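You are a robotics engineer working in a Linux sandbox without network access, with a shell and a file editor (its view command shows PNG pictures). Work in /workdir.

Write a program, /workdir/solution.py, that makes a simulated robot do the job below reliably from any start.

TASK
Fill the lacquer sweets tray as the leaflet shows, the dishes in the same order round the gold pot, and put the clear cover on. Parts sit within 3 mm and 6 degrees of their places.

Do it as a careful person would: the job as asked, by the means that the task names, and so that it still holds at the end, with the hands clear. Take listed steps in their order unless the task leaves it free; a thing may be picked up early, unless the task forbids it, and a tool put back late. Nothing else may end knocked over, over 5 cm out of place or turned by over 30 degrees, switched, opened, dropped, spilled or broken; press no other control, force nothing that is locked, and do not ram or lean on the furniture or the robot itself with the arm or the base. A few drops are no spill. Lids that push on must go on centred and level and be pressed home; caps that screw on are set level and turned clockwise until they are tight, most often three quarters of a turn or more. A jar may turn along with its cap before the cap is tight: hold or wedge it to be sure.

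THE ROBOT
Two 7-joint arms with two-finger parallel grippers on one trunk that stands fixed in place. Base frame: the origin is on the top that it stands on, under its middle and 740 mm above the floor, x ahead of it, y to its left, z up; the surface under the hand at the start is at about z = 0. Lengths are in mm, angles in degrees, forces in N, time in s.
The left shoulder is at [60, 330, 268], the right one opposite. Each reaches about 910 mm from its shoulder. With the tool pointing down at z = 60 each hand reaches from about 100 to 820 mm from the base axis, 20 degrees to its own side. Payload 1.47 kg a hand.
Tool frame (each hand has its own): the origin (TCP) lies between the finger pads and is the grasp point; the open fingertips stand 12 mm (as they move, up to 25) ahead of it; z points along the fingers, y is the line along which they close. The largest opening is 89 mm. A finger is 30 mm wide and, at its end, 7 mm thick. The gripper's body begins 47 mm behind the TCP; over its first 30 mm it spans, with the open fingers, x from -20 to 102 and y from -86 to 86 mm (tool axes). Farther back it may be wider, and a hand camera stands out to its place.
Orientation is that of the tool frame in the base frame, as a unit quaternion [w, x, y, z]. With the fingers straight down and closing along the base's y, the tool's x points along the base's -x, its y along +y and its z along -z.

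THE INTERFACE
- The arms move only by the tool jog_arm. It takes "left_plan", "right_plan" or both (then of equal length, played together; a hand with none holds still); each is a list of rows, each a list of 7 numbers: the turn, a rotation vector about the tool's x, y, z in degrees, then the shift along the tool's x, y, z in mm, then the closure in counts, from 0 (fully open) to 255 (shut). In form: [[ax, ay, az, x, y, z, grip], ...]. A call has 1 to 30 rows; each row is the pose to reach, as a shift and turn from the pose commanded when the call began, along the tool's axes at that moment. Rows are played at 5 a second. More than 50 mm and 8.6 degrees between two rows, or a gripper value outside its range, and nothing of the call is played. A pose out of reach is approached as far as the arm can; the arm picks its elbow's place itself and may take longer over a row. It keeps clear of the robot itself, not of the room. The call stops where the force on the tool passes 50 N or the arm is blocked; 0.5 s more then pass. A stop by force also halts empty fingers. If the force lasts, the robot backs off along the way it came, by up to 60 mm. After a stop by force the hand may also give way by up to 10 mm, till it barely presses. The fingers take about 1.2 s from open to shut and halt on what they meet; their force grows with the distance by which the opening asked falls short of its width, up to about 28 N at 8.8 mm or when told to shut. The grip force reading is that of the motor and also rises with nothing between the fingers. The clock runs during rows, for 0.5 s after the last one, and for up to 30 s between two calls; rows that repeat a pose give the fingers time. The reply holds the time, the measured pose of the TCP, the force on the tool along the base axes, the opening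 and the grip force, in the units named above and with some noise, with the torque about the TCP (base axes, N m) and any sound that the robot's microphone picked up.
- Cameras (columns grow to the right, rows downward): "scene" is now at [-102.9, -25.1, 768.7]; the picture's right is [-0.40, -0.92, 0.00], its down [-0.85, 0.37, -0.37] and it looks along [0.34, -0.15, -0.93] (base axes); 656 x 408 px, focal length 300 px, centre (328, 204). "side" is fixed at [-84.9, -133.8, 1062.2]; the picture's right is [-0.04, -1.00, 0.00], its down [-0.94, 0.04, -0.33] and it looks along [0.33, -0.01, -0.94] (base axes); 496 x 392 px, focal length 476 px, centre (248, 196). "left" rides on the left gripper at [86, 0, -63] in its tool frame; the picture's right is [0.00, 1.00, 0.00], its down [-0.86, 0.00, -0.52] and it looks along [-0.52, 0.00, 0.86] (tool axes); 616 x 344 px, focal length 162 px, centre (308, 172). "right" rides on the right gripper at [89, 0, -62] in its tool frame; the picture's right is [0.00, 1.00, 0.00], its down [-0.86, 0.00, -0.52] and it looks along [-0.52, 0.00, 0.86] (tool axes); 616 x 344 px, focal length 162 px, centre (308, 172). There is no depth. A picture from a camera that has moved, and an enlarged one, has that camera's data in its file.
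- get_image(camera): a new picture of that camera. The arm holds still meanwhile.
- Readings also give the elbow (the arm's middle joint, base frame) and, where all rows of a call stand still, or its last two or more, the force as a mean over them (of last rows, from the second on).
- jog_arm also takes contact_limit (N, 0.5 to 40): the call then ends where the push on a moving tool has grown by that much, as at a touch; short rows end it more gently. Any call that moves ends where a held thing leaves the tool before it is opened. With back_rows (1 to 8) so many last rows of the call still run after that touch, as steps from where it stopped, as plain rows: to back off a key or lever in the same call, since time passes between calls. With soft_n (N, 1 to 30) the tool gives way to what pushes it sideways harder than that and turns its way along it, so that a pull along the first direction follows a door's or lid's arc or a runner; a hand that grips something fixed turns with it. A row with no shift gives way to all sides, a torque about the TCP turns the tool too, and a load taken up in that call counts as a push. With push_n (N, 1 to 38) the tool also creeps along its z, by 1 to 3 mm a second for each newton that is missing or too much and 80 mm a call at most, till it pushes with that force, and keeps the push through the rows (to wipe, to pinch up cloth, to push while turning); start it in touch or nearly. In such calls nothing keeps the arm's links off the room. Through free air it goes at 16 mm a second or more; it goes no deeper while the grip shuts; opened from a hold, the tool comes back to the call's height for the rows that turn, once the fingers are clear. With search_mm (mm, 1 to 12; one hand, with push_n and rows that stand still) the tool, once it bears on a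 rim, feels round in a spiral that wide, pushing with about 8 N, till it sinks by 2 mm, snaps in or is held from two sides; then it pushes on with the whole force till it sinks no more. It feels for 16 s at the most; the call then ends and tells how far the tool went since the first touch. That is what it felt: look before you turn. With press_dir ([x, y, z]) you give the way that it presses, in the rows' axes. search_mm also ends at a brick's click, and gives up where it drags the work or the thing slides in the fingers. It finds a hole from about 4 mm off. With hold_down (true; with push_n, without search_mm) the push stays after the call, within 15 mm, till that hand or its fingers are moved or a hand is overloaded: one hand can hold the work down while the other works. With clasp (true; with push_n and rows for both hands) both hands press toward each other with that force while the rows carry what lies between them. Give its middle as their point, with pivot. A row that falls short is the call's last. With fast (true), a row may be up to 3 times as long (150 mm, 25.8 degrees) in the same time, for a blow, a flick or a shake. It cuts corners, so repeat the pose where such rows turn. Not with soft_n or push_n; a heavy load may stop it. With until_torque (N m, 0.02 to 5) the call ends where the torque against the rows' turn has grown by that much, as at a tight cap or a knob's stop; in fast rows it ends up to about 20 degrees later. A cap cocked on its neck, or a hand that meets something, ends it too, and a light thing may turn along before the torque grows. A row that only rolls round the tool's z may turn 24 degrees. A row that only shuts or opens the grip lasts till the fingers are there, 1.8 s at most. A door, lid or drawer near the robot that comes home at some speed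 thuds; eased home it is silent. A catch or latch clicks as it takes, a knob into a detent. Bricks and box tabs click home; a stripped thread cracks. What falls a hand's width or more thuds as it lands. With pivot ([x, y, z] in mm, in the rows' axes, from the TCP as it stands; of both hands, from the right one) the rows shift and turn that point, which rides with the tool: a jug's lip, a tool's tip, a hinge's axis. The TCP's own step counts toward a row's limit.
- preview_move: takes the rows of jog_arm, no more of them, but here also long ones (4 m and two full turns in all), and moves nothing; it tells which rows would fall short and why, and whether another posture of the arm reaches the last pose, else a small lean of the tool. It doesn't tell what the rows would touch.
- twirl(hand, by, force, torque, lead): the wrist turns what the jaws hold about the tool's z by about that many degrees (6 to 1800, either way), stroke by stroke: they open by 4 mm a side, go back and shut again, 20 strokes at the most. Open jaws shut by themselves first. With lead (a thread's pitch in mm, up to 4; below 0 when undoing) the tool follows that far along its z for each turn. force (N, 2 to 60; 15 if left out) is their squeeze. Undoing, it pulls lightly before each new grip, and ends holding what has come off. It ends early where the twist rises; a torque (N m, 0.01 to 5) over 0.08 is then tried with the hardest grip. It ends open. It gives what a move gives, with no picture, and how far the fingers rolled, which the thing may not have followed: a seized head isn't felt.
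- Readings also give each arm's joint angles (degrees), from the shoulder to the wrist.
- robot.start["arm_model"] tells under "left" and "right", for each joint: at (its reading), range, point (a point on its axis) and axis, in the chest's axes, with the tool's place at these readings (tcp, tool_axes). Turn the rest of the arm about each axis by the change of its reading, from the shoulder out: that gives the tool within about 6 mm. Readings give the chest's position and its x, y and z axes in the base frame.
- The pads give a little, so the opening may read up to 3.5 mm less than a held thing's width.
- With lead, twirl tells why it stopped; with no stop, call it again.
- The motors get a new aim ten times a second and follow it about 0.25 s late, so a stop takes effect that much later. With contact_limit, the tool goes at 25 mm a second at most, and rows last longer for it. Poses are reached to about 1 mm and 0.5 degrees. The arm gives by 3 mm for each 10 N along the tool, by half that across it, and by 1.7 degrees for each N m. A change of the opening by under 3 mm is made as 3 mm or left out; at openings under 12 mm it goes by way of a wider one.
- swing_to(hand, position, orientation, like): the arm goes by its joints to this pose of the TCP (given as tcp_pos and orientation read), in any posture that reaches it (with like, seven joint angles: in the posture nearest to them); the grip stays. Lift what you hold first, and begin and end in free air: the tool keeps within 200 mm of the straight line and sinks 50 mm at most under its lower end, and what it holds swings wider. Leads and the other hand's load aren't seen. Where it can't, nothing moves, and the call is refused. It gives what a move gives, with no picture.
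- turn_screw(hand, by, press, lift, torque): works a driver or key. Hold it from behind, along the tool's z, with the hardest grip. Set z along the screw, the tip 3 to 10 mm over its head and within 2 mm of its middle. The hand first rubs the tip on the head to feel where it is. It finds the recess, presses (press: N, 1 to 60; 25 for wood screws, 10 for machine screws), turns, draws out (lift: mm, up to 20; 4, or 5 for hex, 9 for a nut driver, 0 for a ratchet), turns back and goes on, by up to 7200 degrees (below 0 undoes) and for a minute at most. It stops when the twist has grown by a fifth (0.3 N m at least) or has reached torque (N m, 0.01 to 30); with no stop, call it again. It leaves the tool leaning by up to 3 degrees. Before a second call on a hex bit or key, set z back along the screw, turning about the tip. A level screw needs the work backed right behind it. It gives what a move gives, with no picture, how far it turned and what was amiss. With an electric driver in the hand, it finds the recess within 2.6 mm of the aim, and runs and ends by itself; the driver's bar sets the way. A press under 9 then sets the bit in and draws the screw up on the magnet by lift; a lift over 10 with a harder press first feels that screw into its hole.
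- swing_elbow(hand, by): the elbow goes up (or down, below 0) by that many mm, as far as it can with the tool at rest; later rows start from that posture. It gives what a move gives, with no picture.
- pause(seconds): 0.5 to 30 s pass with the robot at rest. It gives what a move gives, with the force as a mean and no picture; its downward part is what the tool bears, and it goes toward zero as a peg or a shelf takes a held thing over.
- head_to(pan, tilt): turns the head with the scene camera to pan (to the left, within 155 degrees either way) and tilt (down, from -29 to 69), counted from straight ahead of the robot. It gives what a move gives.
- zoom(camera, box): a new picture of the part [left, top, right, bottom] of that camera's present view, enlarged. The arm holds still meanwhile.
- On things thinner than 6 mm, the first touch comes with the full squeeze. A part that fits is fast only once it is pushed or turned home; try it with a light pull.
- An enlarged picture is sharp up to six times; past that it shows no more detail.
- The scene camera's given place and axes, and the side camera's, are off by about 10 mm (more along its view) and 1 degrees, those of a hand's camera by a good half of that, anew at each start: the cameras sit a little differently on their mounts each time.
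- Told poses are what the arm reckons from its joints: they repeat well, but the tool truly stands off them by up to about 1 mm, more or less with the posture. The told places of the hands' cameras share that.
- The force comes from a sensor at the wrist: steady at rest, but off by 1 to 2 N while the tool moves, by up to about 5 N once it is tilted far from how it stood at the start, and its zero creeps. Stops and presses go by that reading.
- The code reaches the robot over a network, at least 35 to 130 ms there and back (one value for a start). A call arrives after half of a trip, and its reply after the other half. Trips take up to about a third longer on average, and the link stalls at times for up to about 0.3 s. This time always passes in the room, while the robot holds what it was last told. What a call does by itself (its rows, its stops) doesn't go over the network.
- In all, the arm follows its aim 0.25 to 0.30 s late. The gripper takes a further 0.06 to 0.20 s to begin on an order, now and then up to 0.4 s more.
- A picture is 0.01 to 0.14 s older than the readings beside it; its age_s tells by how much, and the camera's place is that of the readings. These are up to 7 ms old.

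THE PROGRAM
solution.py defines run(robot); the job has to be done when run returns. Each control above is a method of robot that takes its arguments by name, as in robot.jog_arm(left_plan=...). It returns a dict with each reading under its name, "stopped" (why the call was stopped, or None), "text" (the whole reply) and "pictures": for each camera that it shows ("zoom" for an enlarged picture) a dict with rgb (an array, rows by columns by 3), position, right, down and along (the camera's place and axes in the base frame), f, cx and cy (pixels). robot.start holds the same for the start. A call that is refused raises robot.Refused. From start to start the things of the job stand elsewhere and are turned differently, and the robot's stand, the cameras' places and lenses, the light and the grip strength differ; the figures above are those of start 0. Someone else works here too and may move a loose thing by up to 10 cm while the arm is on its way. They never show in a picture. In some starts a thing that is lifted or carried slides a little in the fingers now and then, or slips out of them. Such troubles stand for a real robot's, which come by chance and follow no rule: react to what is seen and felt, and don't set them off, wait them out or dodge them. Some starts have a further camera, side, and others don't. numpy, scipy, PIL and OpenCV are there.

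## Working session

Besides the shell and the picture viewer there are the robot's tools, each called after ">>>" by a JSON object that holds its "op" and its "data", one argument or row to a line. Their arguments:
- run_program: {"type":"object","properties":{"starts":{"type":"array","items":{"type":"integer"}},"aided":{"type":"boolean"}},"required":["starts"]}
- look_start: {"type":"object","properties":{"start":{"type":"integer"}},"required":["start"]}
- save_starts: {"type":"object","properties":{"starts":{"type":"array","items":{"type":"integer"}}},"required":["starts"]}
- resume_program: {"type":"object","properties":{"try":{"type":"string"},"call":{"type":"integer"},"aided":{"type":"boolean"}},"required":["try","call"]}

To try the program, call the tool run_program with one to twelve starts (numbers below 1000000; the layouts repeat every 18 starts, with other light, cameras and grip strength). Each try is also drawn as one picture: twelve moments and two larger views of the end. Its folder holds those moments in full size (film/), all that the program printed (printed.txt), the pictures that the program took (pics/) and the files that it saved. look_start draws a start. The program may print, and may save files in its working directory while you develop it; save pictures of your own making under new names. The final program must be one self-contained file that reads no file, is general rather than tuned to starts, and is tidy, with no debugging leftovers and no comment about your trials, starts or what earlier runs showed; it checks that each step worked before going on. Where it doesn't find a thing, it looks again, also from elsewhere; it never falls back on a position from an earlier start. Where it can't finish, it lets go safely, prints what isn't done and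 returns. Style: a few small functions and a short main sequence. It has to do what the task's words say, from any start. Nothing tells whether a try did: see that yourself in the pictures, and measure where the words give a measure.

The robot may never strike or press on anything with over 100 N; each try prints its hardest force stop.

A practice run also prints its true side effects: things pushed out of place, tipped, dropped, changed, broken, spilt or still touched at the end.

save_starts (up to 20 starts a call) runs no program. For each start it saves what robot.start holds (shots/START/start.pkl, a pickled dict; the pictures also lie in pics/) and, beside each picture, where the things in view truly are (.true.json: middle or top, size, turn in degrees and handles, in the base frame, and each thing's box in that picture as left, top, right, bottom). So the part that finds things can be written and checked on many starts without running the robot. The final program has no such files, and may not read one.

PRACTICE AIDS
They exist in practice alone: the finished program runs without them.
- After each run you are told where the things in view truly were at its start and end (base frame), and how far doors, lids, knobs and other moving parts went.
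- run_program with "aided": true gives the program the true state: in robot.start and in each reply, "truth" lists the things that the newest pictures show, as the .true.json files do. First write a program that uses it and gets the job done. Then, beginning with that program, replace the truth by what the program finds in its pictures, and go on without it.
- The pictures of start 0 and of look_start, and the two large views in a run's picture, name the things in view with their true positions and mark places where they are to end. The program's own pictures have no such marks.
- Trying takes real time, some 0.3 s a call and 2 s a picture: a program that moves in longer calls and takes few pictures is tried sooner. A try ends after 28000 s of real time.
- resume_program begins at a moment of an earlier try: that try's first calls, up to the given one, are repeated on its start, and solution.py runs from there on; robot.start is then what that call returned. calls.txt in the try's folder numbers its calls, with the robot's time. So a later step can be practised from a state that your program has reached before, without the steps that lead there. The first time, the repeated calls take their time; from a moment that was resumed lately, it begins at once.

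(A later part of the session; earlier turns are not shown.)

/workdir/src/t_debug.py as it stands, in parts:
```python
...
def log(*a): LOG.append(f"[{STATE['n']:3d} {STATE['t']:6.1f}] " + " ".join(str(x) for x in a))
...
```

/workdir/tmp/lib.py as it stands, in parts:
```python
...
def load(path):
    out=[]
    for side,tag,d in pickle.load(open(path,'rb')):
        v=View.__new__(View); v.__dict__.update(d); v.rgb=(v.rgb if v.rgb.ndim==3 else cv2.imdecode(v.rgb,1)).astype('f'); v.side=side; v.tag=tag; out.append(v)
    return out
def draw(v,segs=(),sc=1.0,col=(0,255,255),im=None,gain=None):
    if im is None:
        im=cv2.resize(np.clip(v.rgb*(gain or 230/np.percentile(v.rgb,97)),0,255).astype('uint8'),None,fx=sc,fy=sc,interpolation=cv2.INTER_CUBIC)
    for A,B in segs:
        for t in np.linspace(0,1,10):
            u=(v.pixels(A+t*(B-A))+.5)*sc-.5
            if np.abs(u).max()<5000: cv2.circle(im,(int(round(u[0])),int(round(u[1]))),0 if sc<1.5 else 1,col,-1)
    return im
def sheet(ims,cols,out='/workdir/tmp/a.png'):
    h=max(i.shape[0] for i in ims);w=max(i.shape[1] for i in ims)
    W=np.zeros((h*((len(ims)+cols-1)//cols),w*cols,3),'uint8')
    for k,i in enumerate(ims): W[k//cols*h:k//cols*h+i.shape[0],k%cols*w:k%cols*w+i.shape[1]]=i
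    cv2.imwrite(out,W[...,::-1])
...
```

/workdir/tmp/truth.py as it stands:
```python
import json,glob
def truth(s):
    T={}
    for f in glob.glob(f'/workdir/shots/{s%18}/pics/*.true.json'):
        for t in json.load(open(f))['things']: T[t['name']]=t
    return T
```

>>> {"op": "run_program", "data": {
  "starts": [1,2,3,4,5,6]
}}

```text
start 1: the program ran to its end; ended at 634 s after 342 calls; force stops 0; side effects: none; picture: runs/012_start1/film.png
truly, at the start (base frame, mm): lacquer sweets tray middle [294.0, -275.0, 13.0], turned -84.0 degrees; red date dish middle [333.0, 132.0, 18.0], turned 178.0 degrees; white melon seed dish middle [166.0, 212.0, 18.0], turned -97.0 degrees; green pumpkin seed dish middle [443.0, 22.0, 18.0], turned 160.0 degrees; orange kumquat dish middle [145.0, 110.0, 18.0], turned -128.0 degrees; blue lotus seed dish middle [459.0, -80.0, 18.0], turned -5.0 degrees; pink peanut dish middle [296.0, -93.0, 18.0], turned 170.0 degrees; yellow walnut dish middle [243.0, 95.0, 18.0], turned 12.0 degrees; purple raisin dish middle [337.0, 5.0, 18.0], turned 2.0 degrees; gold candy pot middle [551.0, 50.0, 28.0], turned -12.0 degrees; clear cover middle [359.0, -559.0, 37.0], turned 94.0 degrees; leaflet middle [607.0, -253.0, 133.0], turned -88.0 degrees; battery candle middle [380.0, 235.0, 37.0], turned 90.0 degrees
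truly, at the end (base frame, mm): lacquer sweets tray middle [294.0, -275.0, 13.0], turned -84.0 degrees; red date dish middle [349.0, -322.0, 24.0], turned -39.0 degrees; white melon seed dish middle [366.0, -267.0, 24.0], turned 6.0 degrees; green pumpkin seed dish middle [339.0, -219.0, 24.0], turned 51.0 degrees; orange kumquat dish middle [285.0, -204.0, 24.0], turned 96.0 degrees; blue lotus seed dish middle [239.0, -230.0, 24.0], turned 141.0 degrees; pink peanut dish middle [223.0, -284.0, 24.0], turned -174.0 degrees; yellow walnut dish middle [249.0, -331.0, 24.0], turned -129.0 degrees; purple raisin dish middle [302.0, -347.0, 24.0], turned -84.0 degrees; gold candy pot middle [293.0, -276.0, 34.0], turned -39.0 degrees; clear cover middle [294.0, -275.0, 53.0], turned 141.0 degrees; lantern base middle [330.0, 600.0, 76.0], turned -90.0 degrees; brass thumb nut middle [260.0, 450.0, 9.0], turned 90.0 degrees; leaflet middle [613.0, 580.0, 133.0], turned -90.0 degrees; brass thumb nut middle [260.0, 385.0, 9.0], turned 90.0 degrees; pine parts board middle [355.0, 865.0, 15.0], turned -90.0 degrees
The orange dish: it does not go into its seat. Looking for it again.
The pot: it does not line up with its seat. Looking for it again.
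sim 633.5 calls 342 cpu 14 relays 0

start 2: the program ran to its end; ended at 403 s after 220 calls; force stops 0; side effects: none; picture: runs/012_start2/film.png
truly, at the start (base frame, mm): lacquer sweets tray middle [384.0, -268.0, 13.0], turned -91.0 degrees; red date dish middle [276.0, 98.0, 18.0], turned 39.0 degrees; white melon seed dish middle [399.0, 116.0, 18.0], turned -66.0 degrees; green pumpkin seed dish middle [493.0, 28.0, 18.0], turned -179.0 degrees; orange kumquat dish middle [250.0, -30.0, 18.0], turned 173.0 degrees; blue lotus seed dish middle [457.0, -65.0, 18.0], turned -3.0 degrees; pink peanut dish middle [90.0, -159.0, 18.0], turned 20.0 degrees; yellow walnut dish middle [140.0, -30.0, 18.0], turned 82.0 degrees; purple raisin dish middle [357.0, -52.0, 18.0], turned -92.0 degrees; gold candy pot middle [535.0, 193.0, 28.0], turned 114.0 degrees; clear cover middle [312.0, -593.0, 37.0], turned -76.0 degrees; leaflet middle [611.0, -261.0, 133.0], turned -89.0 degrees; battery candle middle [380.0, 235.0, 37.0], turned 90.0 degrees; brass thumb nut middle [260.0, 255.0, 9.0], turned 90.0 degrees
truly, at the end (base frame, mm): lacquer sweets tray middle [384.0, -268.0, 13.0], turned -91.0 degrees; red date dish middle [276.0, 98.0, 18.0], turned 39.0 degrees; white melon seed dish middle [399.0, 116.0, 18.0], turned -66.0 degrees; green pumpkin seed dish middle [493.0, 28.0, 18.0], turned -179.0 degrees; orange kumquat dish middle [305.0, 2.0, 25.0], turned 113.0 degrees; blue lotus seed dish middle [457.0, -65.0, 18.0], turned -3.0 degrees; pink peanut dish middle [90.0, -159.0, 18.0], turned 20.0 degrees; yellow walnut dish middle [140.0, -30.0, 18.0], turned 82.0 degrees; purple raisin dish middle [357.0, -52.0, 18.0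], turned -92.0 degrees; gold candy pot middle [535.0, 193.0, 28.0], turned 114.0 degrees; clear cover middle [312.0, -593.0, 37.0], turned -76.0 degrees; lantern base middle [330.0, 600.0, 76.0], turned -90.0 degrees; leaflet middle [614.0, 580.0, 133.0], turned -90.0 degrees; brass thumb nut middle [260.0, 385.0, 9.0], turned 90.0 degrees; lantern roof middle [405.0, 380.0, 30.0], turned -95.0 degrees; brass thumb nut middle [260.0, 320.0, 9.0], turned 90.0 degrees
The orange dish: the left arm did not get to its goal: stopped in row 5 (left hand): the held thing left the tool; the commanded pose is now the measured one. Looking for it again.
The orange dish: it is not where it was. Looking for it again.
The orange dish: it is not where it was. Looking for it again.
The orange dish: it is not where it was. Looking for it again.
The orange dish: no arm can take it. Looking for it again.
The orange dish: it is not where it was. Looking for it again.
The orange dish: no arm can take it. Looking for it again.
The orange dish: it is not where it was. Looking for it again.
Not in place: orange dish, green dish, white dish, red dish, purple dish, yellow dish, pink dish, blue dish, pot, cover (not to be seen: orange dish)
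sim 403.0 calls 220 cpu 38 relays 0

start 3: the program ran to its end; ended at 501 s after 273 calls; force stops 0; side effects: none; picture: runs/012_start3/film.png
truly, at the start (base frame, mm): lacquer sweets tray middle [253.0, -127.0, 13.0], turned -79.0 degrees; red date dish middle [258.0, 165.0, 18.0], turned -6.0 degrees; white melon seed dish middle [441.0, 363.0, 18.0], turned -130.0 degrees; green pumpkin seed dish middle [402.0, 205.0, 18.0], turned -89.0 degrees; orange kumquat dish middle [373.0, 99.0, 18.0], turned 97.0 degrees; blue lotus seed dish middle [265.0, 351.0, 18.0], turned 177.0 degrees; pink peanut dish middle [263.0, 259.0, 18.0], turned 99.0 degrees; yellow walnut dish middle [72.0, 218.0, 18.0], turned -145.0 degrees; purple raisin dish middle [97.0, 111.0, 18.0], turned -1.0 degrees; gold candy pot middle [517.0, 212.0, 28.0], turned -27.0 degrees; clear cover middle [273.0, -440.0, 37.0], turned -113.0 degrees; leaflet middle [547.0, -125.0, 133.0], turned -94.0 degrees; battery candle middle [330.0, 385.0, 37.0], turned 90.0 degrees; lantern roof middle [355.0, 530.0, 30.0], turned -95.0 degrees; brass thumb nut middle [210.0, 405.0, 9.0], turned 90.0 degrees; brass thumb nut middle [210.0, 470.0, 9.0], turned 90.0 degrees
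truly, at the end (base frame, mm): lacquer sweets tray middle [253.0, -127.0, 13.0], turned -79.0 degrees; red date dish middle [268.0, -197.0, 24.0], turned -79.0 degrees; white melon seed dish middle [313.0, -167.0, 24.0], turned -34.0 degrees; green pumpkin seed dish middle [324.0, -112.0, 24.0], turned 11.0 degrees; orange kumquat dish middle [294.0, -68.0, 24.0], turned 56.0 degrees; blue lotus seed dish middle [240.0, -56.0, 24.0], turned 101.0 degrees; pink peanut dish middle [194.0, -86.0, 24.0], turned 146.0 degrees; yellow walnut dish middle [182.0, -142.0, 24.0], turned -169.0 degrees; purple raisin dish middle [213.0, -187.0, 24.0], turned -125.0 degrees; gold candy pot middle [253.0, -127.0, 34.0], turned 56.0 degrees; clear cover middle [254.0, -127.0, 53.0], turned -34.0 degrees; lantern roof middle [355.0, 530.0, 30.0], turned -95.0 degrees; lantern base middle [280.0, 750.0, 76.0], turned -90.0 degrees; leaflet middle [563.0, 730.0, 133.0], turned -90.0 degrees; brass thumb nut middle [210.0, 470.0, 9.0], turned 90.0 degrees; battery candle middle [330.0, 385.0, 37.0], turned 90.0 degrees
sim 500.5 calls 273 cpu 13 relays 1

start 4: the program ran to its end; ended at 526 s after 282 calls; force stops 0; side effects: none; picture: runs/012_start4/film.png
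truly, at the start (base frame, mm): lacquer sweets tray middle [267.0, -108.0, 13.0], turned -150.0 degrees; red date dish middle [68.0, 118.0, 18.0], turned 165.0 degrees; white melon seed dish middle [165.0, 280.0, 18.0], turned -28.0 degrees; green pumpkin seed dish middle [468.0, 268.0, 18.0], turned -169.0 degrees; orange kumquat dish middle [253.0, 104.0, 18.0], turned 12.0 degrees; blue lotus seed dish middle [446.0, 129.0, 18.0], turned -10.0 degrees; pink peanut dish middle [341.0, 143.0, 18.0], turned 178.0 degrees; yellow walnut dish middle [306.0, 365.0, 18.0], turned -83.0 degrees; purple raisin dish middle [360.0, 274.0, 18.0], turned -84.0 degrees; gold candy pot middle [611.0, 361.0, 28.0], turned -162.0 degrees; clear cover middle [437.0, -435.0, 37.0], turned -61.0 degrees; leaflet middle [608.0, -20.0, 133.0], turned -87.0 degrees; battery candle middle [380.0, 435.0, 37.0], turned 90.0 degrees; brass thumb nut middle [260.0, 455.0, 9.0], turned 90.0 degrees
truly, at the end (base frame, mm): lacquer sweets tray middle [267.0, -108.0, 13.0], turned -150.0 degrees; red date dish middle [304.0, -171.0, 24.0], turned -60.0 degrees; white melon seed dish middle [337.0, -126.0, 24.0], turned -15.0 degrees; green pumpkin seed dish middle [331.0, -73.0, 24.0], turned 30.0 degrees; orange kumquat dish middle [287.0, -39.0, 24.0], turned 74.0 degrees; blue lotus seed dish middle [446.0, 129.0, 18.0], turned -10.0 degrees; pink peanut dish middle [341.0, 143.0, 18.0], turned 178.0 degrees; yellow walnut dish middle [306.0, 365.0, 18.0], turned -83.0 degrees; purple raisin dish middle [249.0, -178.0, 24.0], turned -105.0 degrees; gold candy pot middle [611.0, 361.0, 28.0], turned -162.0 degrees; clear cover middle [437.0, -435.0, 37.0], turned -61.0 degrees; brass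 thumb nut middle [260.0, 650.0, 9.0], turned 90.0 degrees; brass thumb nut middle [260.0, 585.0, 9.0], turned 90.0 degrees; lantern roof middle [405.0, 580.0, 30.0], turned -95.0 degrees; brass thumb nut middle [260.0, 520.0, 9.0], turned 90.0 degrees; battery candle middle [380.0, 435.0, 37.0], turned 90.0 degrees
The orange dish: the fingers met something. Looking for it again.
The yellow dish: no arm can take it. Looking for it again.
The yellow dish: no arm can take it. Looking for it again.
The yellow dish: no arm can take it. Looking for it again.
The yellow dish: no arm can take it. Looking for it again.
The yellow dish: no arm can take it. Looking for it again.
The yellow dish: no arm can take it. Looking for it again.
The yellow dish: no arm can take it. Looking for it again.
The yellow dish: no arm can take it. Looking for it again.
Not in place: yellow dish, pink dish, blue dish, pot, cover (the yellow dish does not get into the tray)
sim 525.4 calls 282 cpu 30 relays 1

start 5: the program ran to its end; ended at 431 s after 243 calls; force stops 0; side effects: none; picture: runs/012_start5/film.png
truly, at the start (base frame, mm): lacquer sweets tray middle [335.0, -108.0, 13.0], turned -101.0 degrees; red date dish middle [375.0, 359.0, 18.0], turned -89.0 degrees; white melon seed dish middle [182.0, 313.0, 18.0], turned 176.0 degrees; green pumpkin seed dish middle [443.0, 199.0, 18.0], turned -180.0 degrees; orange kumquat dish middle [139.0, 2.0, 18.0], turned -30.0 degrees; blue lotus seed dish middle [461.0, 87.0, 18.0], turned 1.0 degrees; pink peanut dish middle [338.0, 130.0, 18.0], turned -157.0 degrees; yellow walnut dish middle [284.0, 236.0, 18.0], turned -14.0 degrees; purple raisin dish middle [161.0, 110.0, 18.0], turned -21.0 degrees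; gold candy pot middle [509.0, 415.0, 28.0], turned -122.0 degrees; clear cover middle [332.0, -440.0, 37.0], turned 38.0 degrees; leaflet middle [617.0, -79.0, 133.0], turned -90.0 degrees; battery candle middle [380.0, 435.0, 37.0], turned 90.0 degrees
truly, at the end (base frame, mm): lacquer sweets tray middle [335.0, -108.0, 13.0], turned -101.0 degrees; red date dish middle [375.0, 359.0, 18.0], turned -89.0 degrees; white melon seed dish middle [264.0, -94.0, 24.0], turned 169.0 degrees; green pumpkin seed dish middle [275.0, -149.0, 24.0], turned -145.0 degrees; orange kumquat dish middle [322.0, -179.0, 24.0], turned -101.0 degrees; blue lotus seed dish middle [461.0, 87.0, 18.0], turned 1.0 degrees; pink peanut dish middle [338.0, 130.0, 18.0], turned -157.0 degrees; yellow walnut dish middle [284.0, 236.0, 18.0], turned -14.0 degrees; purple raisin dish middle [161.0, 110.0, 18.0], turned -21.0 degrees; gold candy pot middle [509.0, 415.0, 28.0], turned -122.0 degrees; clear cover middle [332.0, -440.0, 37.0], turned 38.0 degrees; brass thumb nut middle [260.0, 650.0, 9.0], turned 90.0 degrees; brass thumb nut middle [260.0, 585.0, 9.0], turned 90.0 degrees; lantern roof middle [405.0, 580.0, 30.0], turned -95.0 degrees; brass thumb nut middle [260.0, 520.0, 9.0], turned 90.0 degrees; battery candle middle [380.0, 435.0, 37.0], turned 90.0 degrees
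The white dish: it is not between the fingers. Looking for it again.
The white dish: it is not in its seat. Looking for it again.
The white dish: it is not where it was. Looking for it again.
The white dish: no arm can take it. Looking for it again.
The white dish: no arm can take it. Looking for it again.
The white dish: no arm can take it. Looking for it again.
The white dish: it is not where it was. Looking for it again.
Not in place: white dish, red dish, purple dish, yellow dish, pink dish, blue dish, pot, cover (the white dish does not get into the tray)
sim 430.9 calls 243 cpu 26 relays 0

start 6: the program ran to its end; ended at 491 s after 275 calls; force stops 0; side effects: none; picture: runs/012_start6/film.png
truly, at the start (base frame, mm): lacquer sweets tray middle [260.0, -258.0, 13.0], turned -95.0 degrees; red date dish middle [55.0, 191.0, 18.0], turned 1.0 degrees; white melon seed dish middle [334.0, 196.0, 18.0], turned -158.0 degrees; green pumpkin seed dish middle [409.0, 60.0, 18.0], turned 179.0 degrees; orange kumquat dish middle [228.0, -54.0, 18.0], turned -2.0 degrees; blue lotus seed dish middle [323.0, -57.0, 18.0], turned 16.0 degrees; pink peanut dish middle [129.0, -63.0, 18.0], turned -162.0 degrees; yellow walnut dish middle [107.0, 50.0, 18.0], turned 173.0 degrees; purple raisin dish middle [269.0, 50.0, 18.0], turned 47.0 degrees; gold candy pot middle [438.0, 176.0, 28.0], turned -87.0 degrees; clear cover middle [173.0, -557.0, 37.0], turned 135.0 degrees; leaflet middle [555.0, -203.0, 133.0], turned -92.0 degrees; battery candle middle [330.0, 285.0, 37.0], turned 90.0 degrees
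truly, at the end (base frame, mm): lacquer sweets tray middle [260.0, -258.0, 13.0], turned -95.0 degrees; red date dish middle [188.0, -253.0, 24.0], turned 175.0 degrees; white melon seed dish middle [205.0, -306.0, 24.0], turned -140.0 degrees; green pumpkin seed dish middle [255.0, -330.0, 24.0], turned -95.0 degrees; orange kumquat dish middle [305.0, -314.0, 24.0], turned -49.0 degrees; blue lotus seed dish middle [323.0, -57.0, 18.0], turned 16.0 degrees; pink peanut dish middle [129.0, -63.0, 18.0], turned -162.0 degrees; yellow walnut dish middle [107.0, 50.0, 18.0], turned 173.0 degrees; purple raisin dish middle [214.0, -203.0, 24.0], turned 130.0 degrees; gold candy pot middle [438.0, 176.0, 28.0], turned -87.0 degrees; clear cover middle [173.0, -557.0, 37.0], turned 135.0 degrees; lantern base middle [280.0, 650.0, 76.0], turned -90.0 degrees; leaflet middle [564.0, 630.0, 133.0], turned -90.0 degrees; brass thumb nut middle [210.0, 500.0, 9.0], turned 90.0 degrees; lantern roof middle [355.0, 430.0, 30.0], turned -95.0 degrees; brass thumb nut middle [210.0, 435.0, 9.0], turned 90.0 degrees
The orange dish: it does not line up with its seat. Looking for it again.
The red dish: it is not between the fingers. Looking for it again.
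The yellow dish: no arm can take it. Looking for it again.
The yellow dish: no arm can take it. Looking for it again.
The yellow dish: no arm can take it. Looking for it again.
The yellow dish: no arm can take it. Looking for it again.
The yellow dish: no arm can take it. Looking for it again.
The yellow dish: no arm can take it. Looking for it again.
The yellow dish: no arm can take it. Looking for it again.
The yellow dish: no arm can take it. Looking for it again.
Not in place: yellow dish, pink dish, blue dish, pot, cover (the yellow dish does not get into the tray)
sim 490.7 calls 275 cpu 28 relays 1
```

```bash
cd /workdir; cat > tmp/lg.sh <<'E'
# usage: lg.sh run from to  (call numbers)
awk -v a=$2 -v b=$3 '{n=substr($0,2,3)+0; if(n>=a&&n<=b) print}' /workdir/runs/$1/log.txt | sed -e 's/ elb \[[^]]*\]//' -e 's/jog_arm //' -e 's/  */ /g' -e 's/left hand would fall short: //' -e 's/the force on the tool changed by as much.*/touch/' | cut -c1-${4:-170}
E
grep -n -E "TROUBLE|>> plan" runs/012_start2/log.txt | head -8; sh tmp/lg.sh 012_start2 36 70 220; ls runs/012_start2 runs/012_start2/film
```

```text
75:[ 38   87.2] >> plan orange dish
92:[ 48  103.8] TROUBLE in pick the left arm did not get to its goal: stopped in row 5 (left hand): the held thing left the tool; the commanded pose is now the measured one
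123:[ 62  127.1] >> plan orange dish
132:[ 67  133.9] TROUBLE in approach it is not where it was
175:[ 87  170.8] >> plan orange dish
183:[ 91  177.4] TROUBLE in approach it is not where it was
202:[ 99  189.8] >> plan orange dish
210:[103  196.8] TROUBLE in approach it is not where it was
[ 36 86.3] left 13 tcp [520.5, 63.6, 330.6] w 88.8 F [0.2, 0.0, 0.3] J [40, 11, -11, 87, 2, 82, 29] 
[ 37 87.2] swing_elbow left 0 tcp [520.0, 63.7, 330.4] w 88.8 F [-0.1, 0.0, 0.2] J [40, 11, -11, 87, 2, 82, 29] 
[ 38 87.2] look 11
[ 38 87.2] detect ['DISH'] [(0.74, 400, 116, -63), (0.73, 276, 96, 36), (0.73, 356, -52, -90), (0.72, 456, -64, 0), (0.7, 496, 28, 180), (0.67, 400, -184, 90), (0.63, 252, -32, 171), (0.62, 444, -204, 45), (0.59, 352, -1
[ 38 87.2] detect ['POT'] [(0.51, 280, 100, 36), (0.5, 536, 192, 27), (0.45, 248, -28, 0)]
[ 38 87.2] detect ['COVER'] [(0.24, 404, -208, 27), (0.23, 364, -204, 36), (0.22, 400, -52, 0)]
[ 38 87.2] found [('blue dish', array([456.8, -60.8, -2.9])), ('pot', array([278.9, 100.1, 49.8])), ('red dish', array([274.5, 99.2, 39. ])), ('white dish', array([397.9, 116.5, -66.1])), ('purple dish', array([356.3, -5
[ 38 87.2] >> plan orange dish
[ 39 89.3] swing_elbow left 0 tcp [520.0, 63.7, 330.4] w 88.8 F [-0.1, -0.1, 0.2] J [40, 11, -11, 87, 2, 82, 29] 
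[ 40 89.3] preview left row 7, 8, 9 (row 7: joint 7 at its end (1 is at the shoulder); short by 18.0 mm and 26.0 degrees; another posture of the arm reaches the last pose)
[ 41 89.3] preview left every row is in reach
[ 41 89.3] plan left [ 0. 0. 45.4 -90. 0. 0. ] to [ 386.1 -195.5 6. 88.6 0. 0. ]
[ 41 89.3] >> approach orange dish
[ 42 95.4] left 22 tcp [249.9, -30.0, 129.7] w 66.0 F [0.1, -0.1, 0.1] J [46, -4, 16, 138, 1, 45, 144] 
[ 43 95.4] look 12
[ 43 95.4] match approach 30 share 1.0 at [250.1 -30.2 -0. 173.3 -0. -0. ] shift [ 0. -0.1 -0. 0.1 0. -0. ]
[ 43 95.4] >> pick orange dish
[ 44 96.3] left 1 tcp [250.7, -31.2, 91.4] w 66.0 F [0.0, -0.1, -0.1] J [46, 2, 16, 140, -1, 38, 146] 
[ 45 100.1] left 16 tcp [250.3, -29.6, 45.1] w 66.0 F [0.0, -0.3, 0.2] J [52, 8, 10, 142, -3, 30, 148] 
[ 46 102.0] left 3 tcp [250.1, -29.7, 45.3] w 53.6 F [0.2, -0.6, 0.6] J [52, 8, 10, 142, -3, 30, 148] 
[ 47 102.0] look 13
[ 47 102.0] match in_hand 30 share 1.0 at [250.2 -30.9 44.7 83.6 0.3 -0.1] shift [-1.2 -0.3 -0.6 0.3 0.3 -0.2]
[ 47 102.0] hold [ 0.3 -1.2 46. -90.3 -0.3 0.2]
[ 48 103.8] left 5 tcp [249.4, -30.1, 130.0] w 44.0 F [0.1, -0.1, 0.1] J [51, -4, 11, 139, 1, 45, 145] stopped in row 5 (left hand): the held thing left the tool; the commanded pose is now the measured one
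[ 48 103.8] TROUBLE in pick the left arm did not get to its goal: stopped in row 5 (left hand): the held thing left the tool; the commanded pose is now the measured one
[ 48 103.8] >> let_go
[ 49 105.6] left 3 tcp [249.4, -30.0, 129.9] w 66.0 F [0.0, -0.1, 0.1] J [51, -4, 11, 139, 1, 45, 145] 
[ 50 106.4] left 1 tcp [249.4, -30.2, 130.9] w 66.0 F [-0.1, 0.0, 0.1] J [51, -4, 11, 139, 1, 45, 145] 
[ 50 106.4] >> search
[ 51 108.0] left 3 tcp [249.4, -30.3, 130.9] w 88.8 F [-0.1, -0.1, 0.2] J [51, -4, 11, 139, 1, 45, 145] 
[ 52 112.0] left 17 tcp [299.8, 62.8, 330.0] w 88.8 F [0.0, -0.2, 0.0] J [54, -24, -5, 123, -2, 80, 50] 
[ 53 112.9] swing_elbow left 0 tcp [299.8, 62.8, 329.8] w 88.8 F [0.0, -0.2, 0.0] J [54, -23, -5, 123, -2, 80, 50] 
[ 54 112.9] look 14
[ 54 112.9] detect ['DISH'] [(0.89, 276, 100, 36), (0.8, 400, 116, -63), (0.78, 140, -28, 81), (0.69, 388, -184, 90), (0.68, 356, -52, -90), (0.62, 88, -160, 18), (0.62, 340, -196, 135), (0.44, 368, 308, 153), (0.44, 16,
[ 54 112.9] detect ['POT'] [(0.42, 140, -20, 36), (0.39, 288, 104, 36), (0.35, 332, -196, 0)]
[ 54 112.9] detect ['COVER'] [(0.29, 372, 196, 27), (0.19, 284, 272, 0), (0.18, 360, -48, 27)]
[ 54 112.9] match scan 72 share 0.19 at [370.3 200.1 0. 23.9 0. 0. ] shift [ 0.1 3.9 0. -3.1 0. 0. ]
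[ 54 112.9] found [('yellow dish', array([139.7, -29.7, 82.6])), ('cover', array([370.3, 200.1, 23.9])), ('red dish', array([276.3, 98.6, 38.7])), ('white dish', array([398.8, 117. , -66.2])), ('purple dish', array([357.
[ 55 115.1] left 3 tcp [299.8, 62.8, 329.8] w 88.8 F [0.1, -0.2, 0.1] J [54, -23, -5, 123, -2, 80, 50] 
[ 56 118.7] left 15 tcp [278.6, -207.5, 329.1] w 88.8 F [0.1, -0.2, 0.2] J [62, 22, 8, 72, -3, 86, 69] 
[ 57 119.6] swing_elbow left 0 tcp [278.7, -207.3, 329.3] w 88.8 F [0.1, 0.0, 0.4] J [62, 22, 8, 72, -3, 86, 69] 
[ 58 119.6] look 15
[ 58 119.6] detect ['DISH'] [(0.83, 140, -30, 81), (0.76, 356, -54, -90), (0.67, 336, -306, -135), (0.66, 88, -158, 18), (0.61, 316, -262, 180), (0.59, 380, -326, -90), (0.52, 384, -198, 90), (0.49, 340, -218, 135), (0.4
[ 58 119.6] detect ['POT'] [(0.45, 152, -38, 0), (0.38, 100, -158, 18), (0.37, 356, -62, 0)]
[ 58 119.6] detect ['COVER'] [(0.38, 388, -274, 0), (0.21, 356, -58, 18), (0.18, 24, -162, 18)]
[ 58 119.6] found [('purple dish', array([357.3, -51.2, -92. ])), ('yellow dish', array([139.8, -29.4, 82.7])), ('pink dish', array([ 90. , -159.1, 19.4]))]
[ 59 121.7] left 3 tcp [278.7, -207.3, 329.3] w 88.8 F [0.1, -0.2, 0.5] J [62, 22, 8, 72, -3, 86, 69] 
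[ 60 126.0] left 19 tcp [280.6, 252.4, 330.5] w 88.8 F [0.1, -0.2, 0.2] J [46, -51, -16, 138, -12, 92, 36] 
[ 61 127.1] swing_elbow left 0 tcp [280.6, 252.0, 330.5] w 88.8 F [0.1, -0.2, 0.1] J [40, -50, -12, 138, -10, 91, 32] 
[ 62 127.1] look 16
[ 62 127.1] detect ['DISH'] [(0.81, 276, 98, 36), (0.61, 396, 118, -63), (0.52, 152, -6, -36), (0.47, 308, 14, 171), (0.4, 368, 322, 153), (0.39, 56, 14, -162), (0.39, 288, 522, 162), (0.36, 368, 418, 90), (0.36, 392, 36
[ 62 127.1] detect ['POT'] [(0.45, 140, -18, 0), (0.42, 280, 106, 36), (0.33, 304, 2, 9)]
[ 62 127.1] detect ['COVER'] [(0.28, 276, 414, 0), (0.25, 164, -6, 36), (0.23, 280, 254, 0)]
[ 62 127.1] match scan 72 share 0.21 at [277.6 416.7 -0. -3.5 0. 0. ] shift [ 1.6 2.2 -0. -3.5 0. 0. ]
[ 62 127.1] found [('yellow dish', array([147.4, -5.2, -29.8])), ('cover', array([277.6, 416.7, -3.5])), ('red dish', array([277.1, 99.4, 38.5])), ('white dish', array([395.5, 115.3, -66.3])), ('orange dish', array([304.
[ 62 127.1] >> plan orange dish
[ 63 129.2] swing_elbow left 0 tcp [280.7, 251.9, 330.5] w 88.8 F [0.0, -0.3, 0.2] J [25, -48, -4, 139, -3, 90, 23] 
[ 64 129.2] preview left row 7, 8, 9 (row 7: joint 7 at its end (1 is at the shoulder); short by 20.0 mm and 24.0 degrees; another posture of the arm reaches the last pose)
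[ 65 129.2] preview left every row is in reach
[ 65 129.2] plan left [ 0. 0. 45.4 -90. 0. 0. ] to [ 386.1 -195.5 6. 88.6 0. 0. ]
[ 65 129.2] >> approach orange dish
[ 66 133.9] left 17 tcp [305.4, 13.2, 130.9] w 66.0 F [0.0, 0.0, 0.1] J [7, -7, 45, 140, 7, 45, 132] 
[ 67 133.9] look 17
[ 67 133.9] match approach 30 share 0.43 at [304.2 14. -0. 175. -0. 0. ] shift [ 0.5 0.3 -0. 0.2 -0. 0. ]
[ 67 133.9] TROUBLE in approach it is not where it was
[ 67 133.9] >> search
[ 68 135.7] left 3 tcp [305.8, 14.1, 130.9] w 88.8 F [-0.1, -0.2, 0.1] J [7, -7, 45, 140, 7, 45, 132] 
[ 69 139.7] left 17 tcp [299.3, 63.4, 330.0] w 88.8 F [0.0, -0.2, 0.0] J [22, -26, 20, 123, 9, 81, 40] 
[ 70 140.6] swing_elbow left 0 tcp [299.3, 63.4, 329.8] w 88.8 F [0.0, -0.2, -0.2] J [22, -26, 20, 123, 9, 81, 40] 
runs/012_start2:
calls.txt
film
film.png
log.pkl
log.txt
pics
printed.txt
solution.py

runs/012_start2/film:
00_0s.png
01_23s.png
02_58s.png
03_80s.png
04_102s.png
05_122s.png
06_157s.png
07_189s.png
08_230s.png
09_273s.png
10_340s.png
11_403s.png
```

```bash
cd /workdir/tmp; cat > show.py <<'E'
import sys
from lib import *
V=load(f'/workdir/runs/{sys.argv[1]}/log.pkl')
ims=[]
for k in sys.argv[2:]:
    v=V[int(k)]; im=draw(v,sc=640/max(v.rgb.shape[:2])); cv2.putText(im,f'{k} {v.tag}',(5,20),0,.6,(255,255,0),1); ims.append(im)
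sheet(ims,2)
E
python3 show.py 012_start2 13 14 16 17
```

```text
(no output)
```

View /workdir/tmp/a.png

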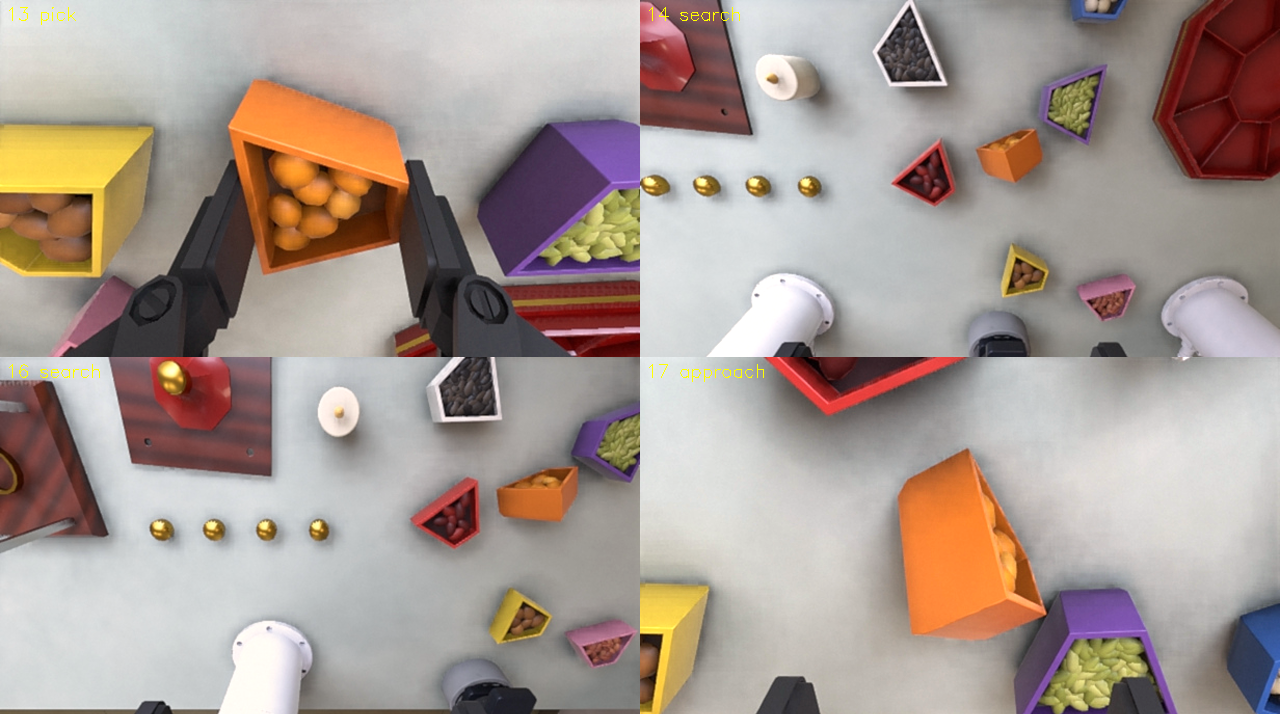

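```bash
cd /workdir; for s in 1 4 5 6; do echo start $s; grep -E "TROUBLE" runs/012_start$s/log.txt | head -4; done; sh tmp/lg.sh 012_start5 78 118 150 | grep -v detect
```

```text
start 1
[ 81  160.0] TROUBLE in seat it does not go into its seat
[290  515.8] TROUBLE in line_up it does not line up with its seat
[290  515.8] TROUBLE in seat it does not line up with its seat
start 4
[ 51  123.2] TROUBLE in pick the fingers met something
start 5
[117  207.3] TROUBLE in pick it is not between the fingers
[147  263.2] TROUBLE in check_seat it is not in its seat
[165  292.8] TROUBLE in approach it is not where it was
[229  403.2] TROUBLE in approach it is not where it was
start 6
[ 63  132.5] TROUBLE in line_up it does not line up with its seat
[ 63  132.5] TROUBLE in seat it does not line up with its seat
[137  269.9] TROUBLE in pick it is not between the fingers
[ 78 154.0] look 20
[ 78 154.0] match in_hand 30 share 0.97 at [ 276.3 -148.9 132.1 -56.8 -0.2 -0.2] shift [ 0.6 -0.2 0.2 -0.2 -0.3 0.1]
[ 78 154.0] hold [-0.5 -0.2 45.9 90.8 -0.4 -0.4]
[ 78 154.0] match see_tray 96 share 0.8 at [ 335.3 -108.4 0. -101.7 -0. 0. ] shift [ 0.3 -0.2 -0. -0. -0. -0. ]
[ 79 154.9] left 1 tcp [275.0, -146.7, 99.9] w 53.8 F [-0.2, 0.0, -0.5] J [-83, -23, 146, 114, 17, 48, -2] 
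[ 80 154.9] look 21
[ 80 154.9] match in_hand 30 share 1.0 at [ 274.3 -146.5 99.1 -56.2 0.1 0.3] shift [-0.6 -0.4 -0.8 -0.1 0.3 0.2]
[ 80 154.9] hold [-0.9 0.4 46.6 91. -0.7 -0.7]
[ 80 154.9] match see_tray 96 share 0.91 at [ 334.4 -107.9 -0. -101.4 -0. -0. ] shift [-0.4 -1. -0. 0.3 0. -0. ]
[ 81 155.8] left 1 tcp [275.1, -147.6, 94.1] w 53.8 F [-0.3, 0.0, -0.5] J [-83, -23, 146, 115, 18, 46, -3] 
[ 82 159.4] left 15 tcp [275.8, -148.4, 51.6] w 53.4 F [0.0, -0.3, 1.5] J [-86, -28, 150, 116, 22, 41, -5] 
[ 83 161.0] left 3 tcp [275.6, -148.2, 50.9] w 65.9 F [-0.1, -0.1, 0.2] J [-86, -28, 150, 116, 22, 41, -5] 
[ 84 162.6] left 5 tcp [274.8, -147.5, 136.1] w 65.9 F [0.1, -0.1, 0.1] J [-83, -18, 146, 113, 14, 52, 0] 
[ 84 162.6] >> check_seat green dish
[ 85 162.6] look 22
[ 85 162.6] match see_tray 113 share 0.85 at [ 335.8 -108.7 0. -101.7 -0. -0. ] shift [ 0.5 1.5 0. -0.3 -0. 0. ]
[ 85 162.6] match check_seat 30 share 1.0 at [ 275.3 -148.6 6. -146.4 -0. -0. ] shift [ 0.4 0.2 0. 0.3 -0. -0. ]
[ 85 162.6] SEAT green dish [ 51.4 -51.1 6. -44.7 -0. -0. ] r 72.4
[ 85 162.6] >> plan white dish
[ 86 163.7] swing_elbow left 0 tcp [275.7, -147.8, 135.8] w 65.9 F [-0.1, -0.1, 0.1] J [-83, -19, 146, 113, 14, 52, 0] 
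[ 87 170.3] left 30 tcp [320.2, 620.0, 330.2] w 65.9 F [0.0, -0.2, 0.0] J [-138, 53, 123, 114, -42, 99, 42] 
[ 88 171.1] left 1 tcp [320.2, 620.0, 330.3] w 65.9 F [-0.1, -0.2, 0.0] J [-138, 53, 124, 114, -43, 99, 42] 
[ 89 172.4] swing_elbow left 0 tcp [320.1, 619.7, 329.9] w 65.9 F [-0.2, -0.1, 0.3] J [-171, 28, 135, 117, -20, 83, 20] 
[ 90 172.4] preview right right hand would fall short: row 6, 7, 8 (row 6: the arm would meet the other arm; short by 35.0 mm and 0.0 degrees; another
[ 91 172.4] preview right right hand would fall short: row 6, 7, 8 (row 6: the arm would meet the other arm; short by 28.0 mm and 0.0 degrees; another
[ 91 172.4] >> resting_places white dish
[ 92 173.9] right 4 tcp [320.7, -509.0, 330.0] w 88.9 F [0.2, 0.1, -0.3] J [-33, -32, -1, 129, -1, 82, -34] 
[ 93 174.8] swing_elbow right 0 tcp [320.7, -509.0, 330.0] w 88.9 F [-0.1, 0.2, -0.1] J [-33, -32, -1, 129, -1, 82, -34] 
[ 94 180.2] left 24 tcp [326.9, 41.3, 331.6] w 65.9 F [-0.1, 0.2, 0.2] J [-100, 19, 152, 117, -9, 80, 55] 
[ 95 180.2] look 23
[ 95 180.2] >> plan white dish
[ 96 181.9] swing_elbow left 0 tcp [326.9, 41.5, 331.6] w 65.9 F [-0.2, 0.1, 0.1] J [-100, 19, 152, 117, -9, 80, 55] 
[ 97 187.7] left 24 tcp [321.5, 619.8, 329.6] w 65.9 F [-0.2, -0.1, 0.2] J [-135, 56, 124, 114, -45, 102, 44] 
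[ 98 189.1] swing_elbow left 0 tcp [321.6, 619.4, 329.2] w 65.9 F [0.0, 0.1, 0.2] J [-175, 25, 137, 117, -17, 82, 18] 
[ 99 189.1] preview right right hand would fall short: row 6, 7, 8 (row 6: the arm would meet the other arm; short by 37.0 mm and 0.0 degrees; another
[100 189.1] preview right right hand would fall short: row 6, 7, 8 (row 6: the arm would meet the other arm; short by 37.0 mm and 0.0 degrees; another
[101 189.1] preview right right hand would fall short: row 6, 7, 8 (row 6: the arm would meet the other arm; short by 29.0 mm and 0.0 degrees; another
[102 189.1] preview right right hand would fall short: row 6, 7, 8 (row 6: the arm would meet the other arm; short by 29.0 mm and 0.0 degrees; another
[103 189.1] preview right right hand would fall short: row 6, 7, 8 (row 6: the arm would meet the other arm; short by 22.0 mm and 0.0 degrees; another
[104 189.1] preview right right hand would fall short: row 6, 7, 8 (row 6: the arm would meet the other arm; short by 22.0 mm and 0.0 degrees; another
[105 189.1] preview right right hand would fall short: row 6, 7, 8, 9 (row 6: the arm would meet the other arm; short by 60.0 mm and 0.0 degrees; anot
[106 189.1] preview right right hand would fall short: row 6, 7, 8, 9 (row 6: the arm would meet the other arm; short by 60.0 mm and 0.0 degrees; anot
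[107 189.1] preview right right hand would fall short: row 6, 7, 8 (row 6: the arm would meet the other arm; short by 18.0 mm and 0.0 degrees; another
[108 189.1] preview right right hand would fall short: row 6, 7, 8 (row 6: the arm would meet the other arm; short by 18.0 mm and 0.0 degrees; another
[109 189.1] preview right right hand would fall short: row 5, 6, 7, 8, 9, 10, 11, 12, 13 (row 5: joint 7 at its end (1 is at the shoulder); short by 2
[110 189.1] preview right right hand would fall short: row 5, 6, 7, 8, 9, 10, 11, 12, 13 (row 5: joint 7 at its end (1 is at the shoulder); short by 2
[111 189.1] preview right every row is in reach
[111 189.1] plan right [ 9.9 7.1 41.6 157.5 12. 0. ] to [ 150. -88.7 0. -120. 0. 0. ]
[111 189.1] >> approach white dish
[112 197.6] right 30 tcp [282.5, 206.0, 150.9] w 82.7 F [-0.2, 0.0, -0.1] J [-68, -45, 114, 93, 53, 76, 59] 
[113 200.7] right 9 tcp [172.4, 308.9, 126.5] w 82.7 F [0.1, 0.2, 0.0] J [-68, -54, 122, 77, 58, 76, 77] 
[114 200.7] look 24
[114 200.7] match approach 30 share 1.0 at [181.3 312.4 -0. 175.5 0. 0. ] shift [ 0.8 2.7 -0. 0.6 0. 0. ]
[114 200.7] >> pick white dish
[115 201.7] right 1 tcp [170.5, 305.9, 86.8] w 82.7 F [-0.1, 0.1, -0.1] J [-67, -57, 123, 80, 61, 72, 74] 
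[116 205.7] right 16 tcp [170.8, 306.5, 41.3] w 82.7 F [-0.1, 0.2, 0.1] J [-70, -58, 129, 81, 60, 66, 73] 
[117 207.3] right 3 tcp [170.9, 306.5, 41.4] w 60.1 F [0.0, 0.0, -0.1] J [-70, -58, 129, 81, 60, 66, 73] 
[117 207.3] TROUBLE in pick it is not between the fingers
[117 207.3] >> let_go
[118 208.9] right 3 tcp [170.9, 306.5, 41.4] w 82.7 F [0.0, 0.2, -0.1] J [-70, -58, 129, 81, 60, 66, 73] 
```

```bash
cd /workdir; sh tmp/lg.sh 012_start5 119 148 170 | grep -v -E "detect|preview"; cd tmp; python3 show.py 012_start5 24 25 28 30
```

```text
[119 210.5] right 5 tcp [171.5, 305.8, 127.1] w 82.7 F [0.1, 0.0, 0.0] J [-68, -52, 124, 79, 55, 74, 77] 
[119 210.5] >> search
[120 217.1] right 30 tcp [308.8, -304.9, 279.5] w 82.7 F [-0.4, 0.1, -0.7] J [-19, -46, 17, 144, 12, 84, -2] 
[121 219.4] right 9 tcp [320.7, -508.8, 330.2] w 82.7 F [0.0, 0.2, -0.3] J [-27, -32, -6, 129, -3, 82, -31] 
[122 220.3] swing_elbow right 0 tcp [320.7, -508.5, 330.1] w 82.7 F [0.0, 0.3, -0.3] J [-27, -32, -5, 129, -3, 82, -31] 
[123 221.9] left 3 tcp [321.5, 619.5, 329.5] w 88.9 F [-0.1, 0.0, 0.2] J [-174, 25, 137, 117, -17, 82, 18] 
[124 224.9] left 12 tcp [279.8, 411.3, 330.2] w 88.9 F [-0.1, 0.0, 0.3] J [-145, 60, 151, 137, -25, 100, 15] 
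[125 226.2] swing_elbow left 0 tcp [280.9, 411.5, 329.7] w 88.9 F [0.0, -0.2, 0.1] J [-170, 52, 162, 138, -14, 92, -1] 
[126 226.2] look 25
[126 226.2] found [('yellow dish', array([281.4, 235.6, -14.7])), ('red dish', array([375.4, 356.4, -90.2])), ('white dish', array([209. , 262.8, 173.7]))]
[126 226.2] >> plan white dish
[127 227.9] swing_elbow left 0 tcp [280.8, 411.7, 329.8] w 88.9 F [-0.2, 0.0, 0.3] J [-170, 52, 162, 138, -14, 92, -1] 
[128 230.9] left 12 tcp [319.8, 620.2, 330.3] w 88.9 F [0.1, -0.3, 0.1] J [-154, 38, 126, 116, -30, 89, 30] 
[129 232.1] swing_elbow left 0 tcp [319.7, 619.9, 330.0] w 88.9 F [-0.2, -0.1, 0.2] J [-169, 28, 134, 117, -20, 84, 21] 
[130 232.1] plan right [ 0. 0. 45.4 -90. 0. 0. ] to [265.3 -94.1 6. 168.3 -0. 0. ]
[130 232.1] >> approach white dish
[131 239.7] right 30 tcp [276.2, 263.3, 132.5] w 65.9 F [-0.2, -0.1, 0.2] J [37, 47, 48, 80, -35, 69, 5] 
[132 241.1] right 4 tcp [208.9, 262.4, 131.1] w 65.9 F [-0.1, 0.2, -0.3] J [39, 44, 51, 86, -36, 67, 13] 
[133 241.1] look 26
[133 241.1] match approach 30 share 1.0 at [210.6 261.1 -0. 174.7 0. -0. ] shift [-1.7 1.4 -0. 1.1 0. -0. ]
[133 241.1] >> pick white dish
[134 242.5] right 4 tcp [210.3, 261.4, 89.0] w 65.9 F [-0.2, 0.0, -0.2] J [40, 47, 49, 89, -38, 62, 13] 
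[135 246.1] right 15 tcp [210.9, 261.2, 45.9] w 65.9 F [-0.1, 0.1, -0.2] J [41, 50, 46, 90, -41, 58, 14] 
[136 247.9] right 3 tcp [210.8, 261.3, 46.2] w 53.4 F [-0.2, 0.0, 0.5] J [41, 50, 46, 90, -41, 58, 14] 
[137 247.9] look 27
[137 247.9] match in_hand 30 share 1.0 at [211.3 260.4 44.7 85.4 0.8 -0.1] shift [-0.8 -0.6 -1.5 0.3 0.8 0.1]
[137 247.9] hold [ 0.6 -0.8 46.9 -90.3 -0.8 -0.1]
[138 249.6] right 5 tcp [211.2, 260.6, 130.3] w 53.4 F [0.0, 0.1, -0.8] J [39, 44, 51, 87, -35, 67, 12] 
[138 249.6] >> seat white dish
[139 254.2] right 20 tcp [266.2, -93.8, 129.8] w 53.4 F [-0.2, 0.1, -0.7] J [2, -32, 48, 155, 31, 52, -54] 
[139 254.2] >> line_up white dish
[140 254.2] look 28
[140 254.2] match in_hand 30 share 1.0 at [266.1 -94.5 129.2 78.6 -0.6 0.3] shift [-0.7 -0. -0.6 -0.2 -0.3 0.3]
[140 254.2] hold [ 0.6 -1.5 47.5 -90.1 -0.5 -0.3]
[140 254.2] match see_tray 85 share 0.75 at [ 334.4 -109.4 0. -100.8 -0. -0. ] shift [ 1. -1.2 0. 0.9 -0. -0. ]
[141 255.1] right 1 tcp [262.7, -93.6, 101.3] w 53.4 F [0.2, 0.7, -0.4] J [0, -29, 53, 158, 32, 45, -54] 
[142 255.1] look 29
[142 255.1] match in_hand 30 share 1.0 at [262.8 -93.5 101.8 78.7 -0.5 -0.4] shift [ 0.2 -0.1 0.5 0.2 -0.2 0.1]
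[142 255.1] hold [ 0.7 -1.4 47. -90.3 -0.3 -0.5]
[142 255.1] match see_tray 96 share 0.72 at [ 334.6 -108.9 0. -100.8 -0. -0. ] shift [-0.5 0. -0. 0. -0. 0. ]
[143 256.1] right 1 tcp [263.4, -94.0, 94.3] w 53.4 F [-0.1, 0.3, -0.6] J [0, -27, 54, 158, 32, 43, -54] 
[144 260.0] right 15 tcp [263.4, -94.5, 52.5] w 53.4 F [-0.2, 0.0, 0.3] J [-6, -17, 61, 160, 29, 31, -50] stopped in row 15 (right hand): touch
[145 261.6] right 3 tcp [263.4, -94.5, 52.5] w 65.9 F [-0.1, 0.2, 0.0] J [-6, -17, 61, 160, 29, 31, -50] 
[146 263.2] right 5 tcp [263.4, -94.3, 137.4] w 65.9 F [-0.2, 0.2, -0.1] J [3, -34, 47, 155, 30, 53, -53] 
[146 263.2] >> check_seat white dish
[147 263.2] look 30
[147 263.2] match see_tray 126 share 0.8 at [ 335. -109. -0. -101.2 -0. -0. ] shift [ 0.1 0.4 -0. -0.3 -0. 0. ]
[147 263.2] match check_seat 30 share 0.97 at [260. -95.9 6. 168.9 -0. 0. ] shift [ 4.1 1.6 -0. 0. 0. -0. ]
[147 263.2] TROUBLE in check_seat it is not in its seat
[147 263.2] >> search
[148 267.7] right 19 tcp [320.5, -509.7, 329.0] w 65.9 F [-0.1, 0.1, -0.1] J [-43, -32, 6, 129, 3, 83, -38] 
```

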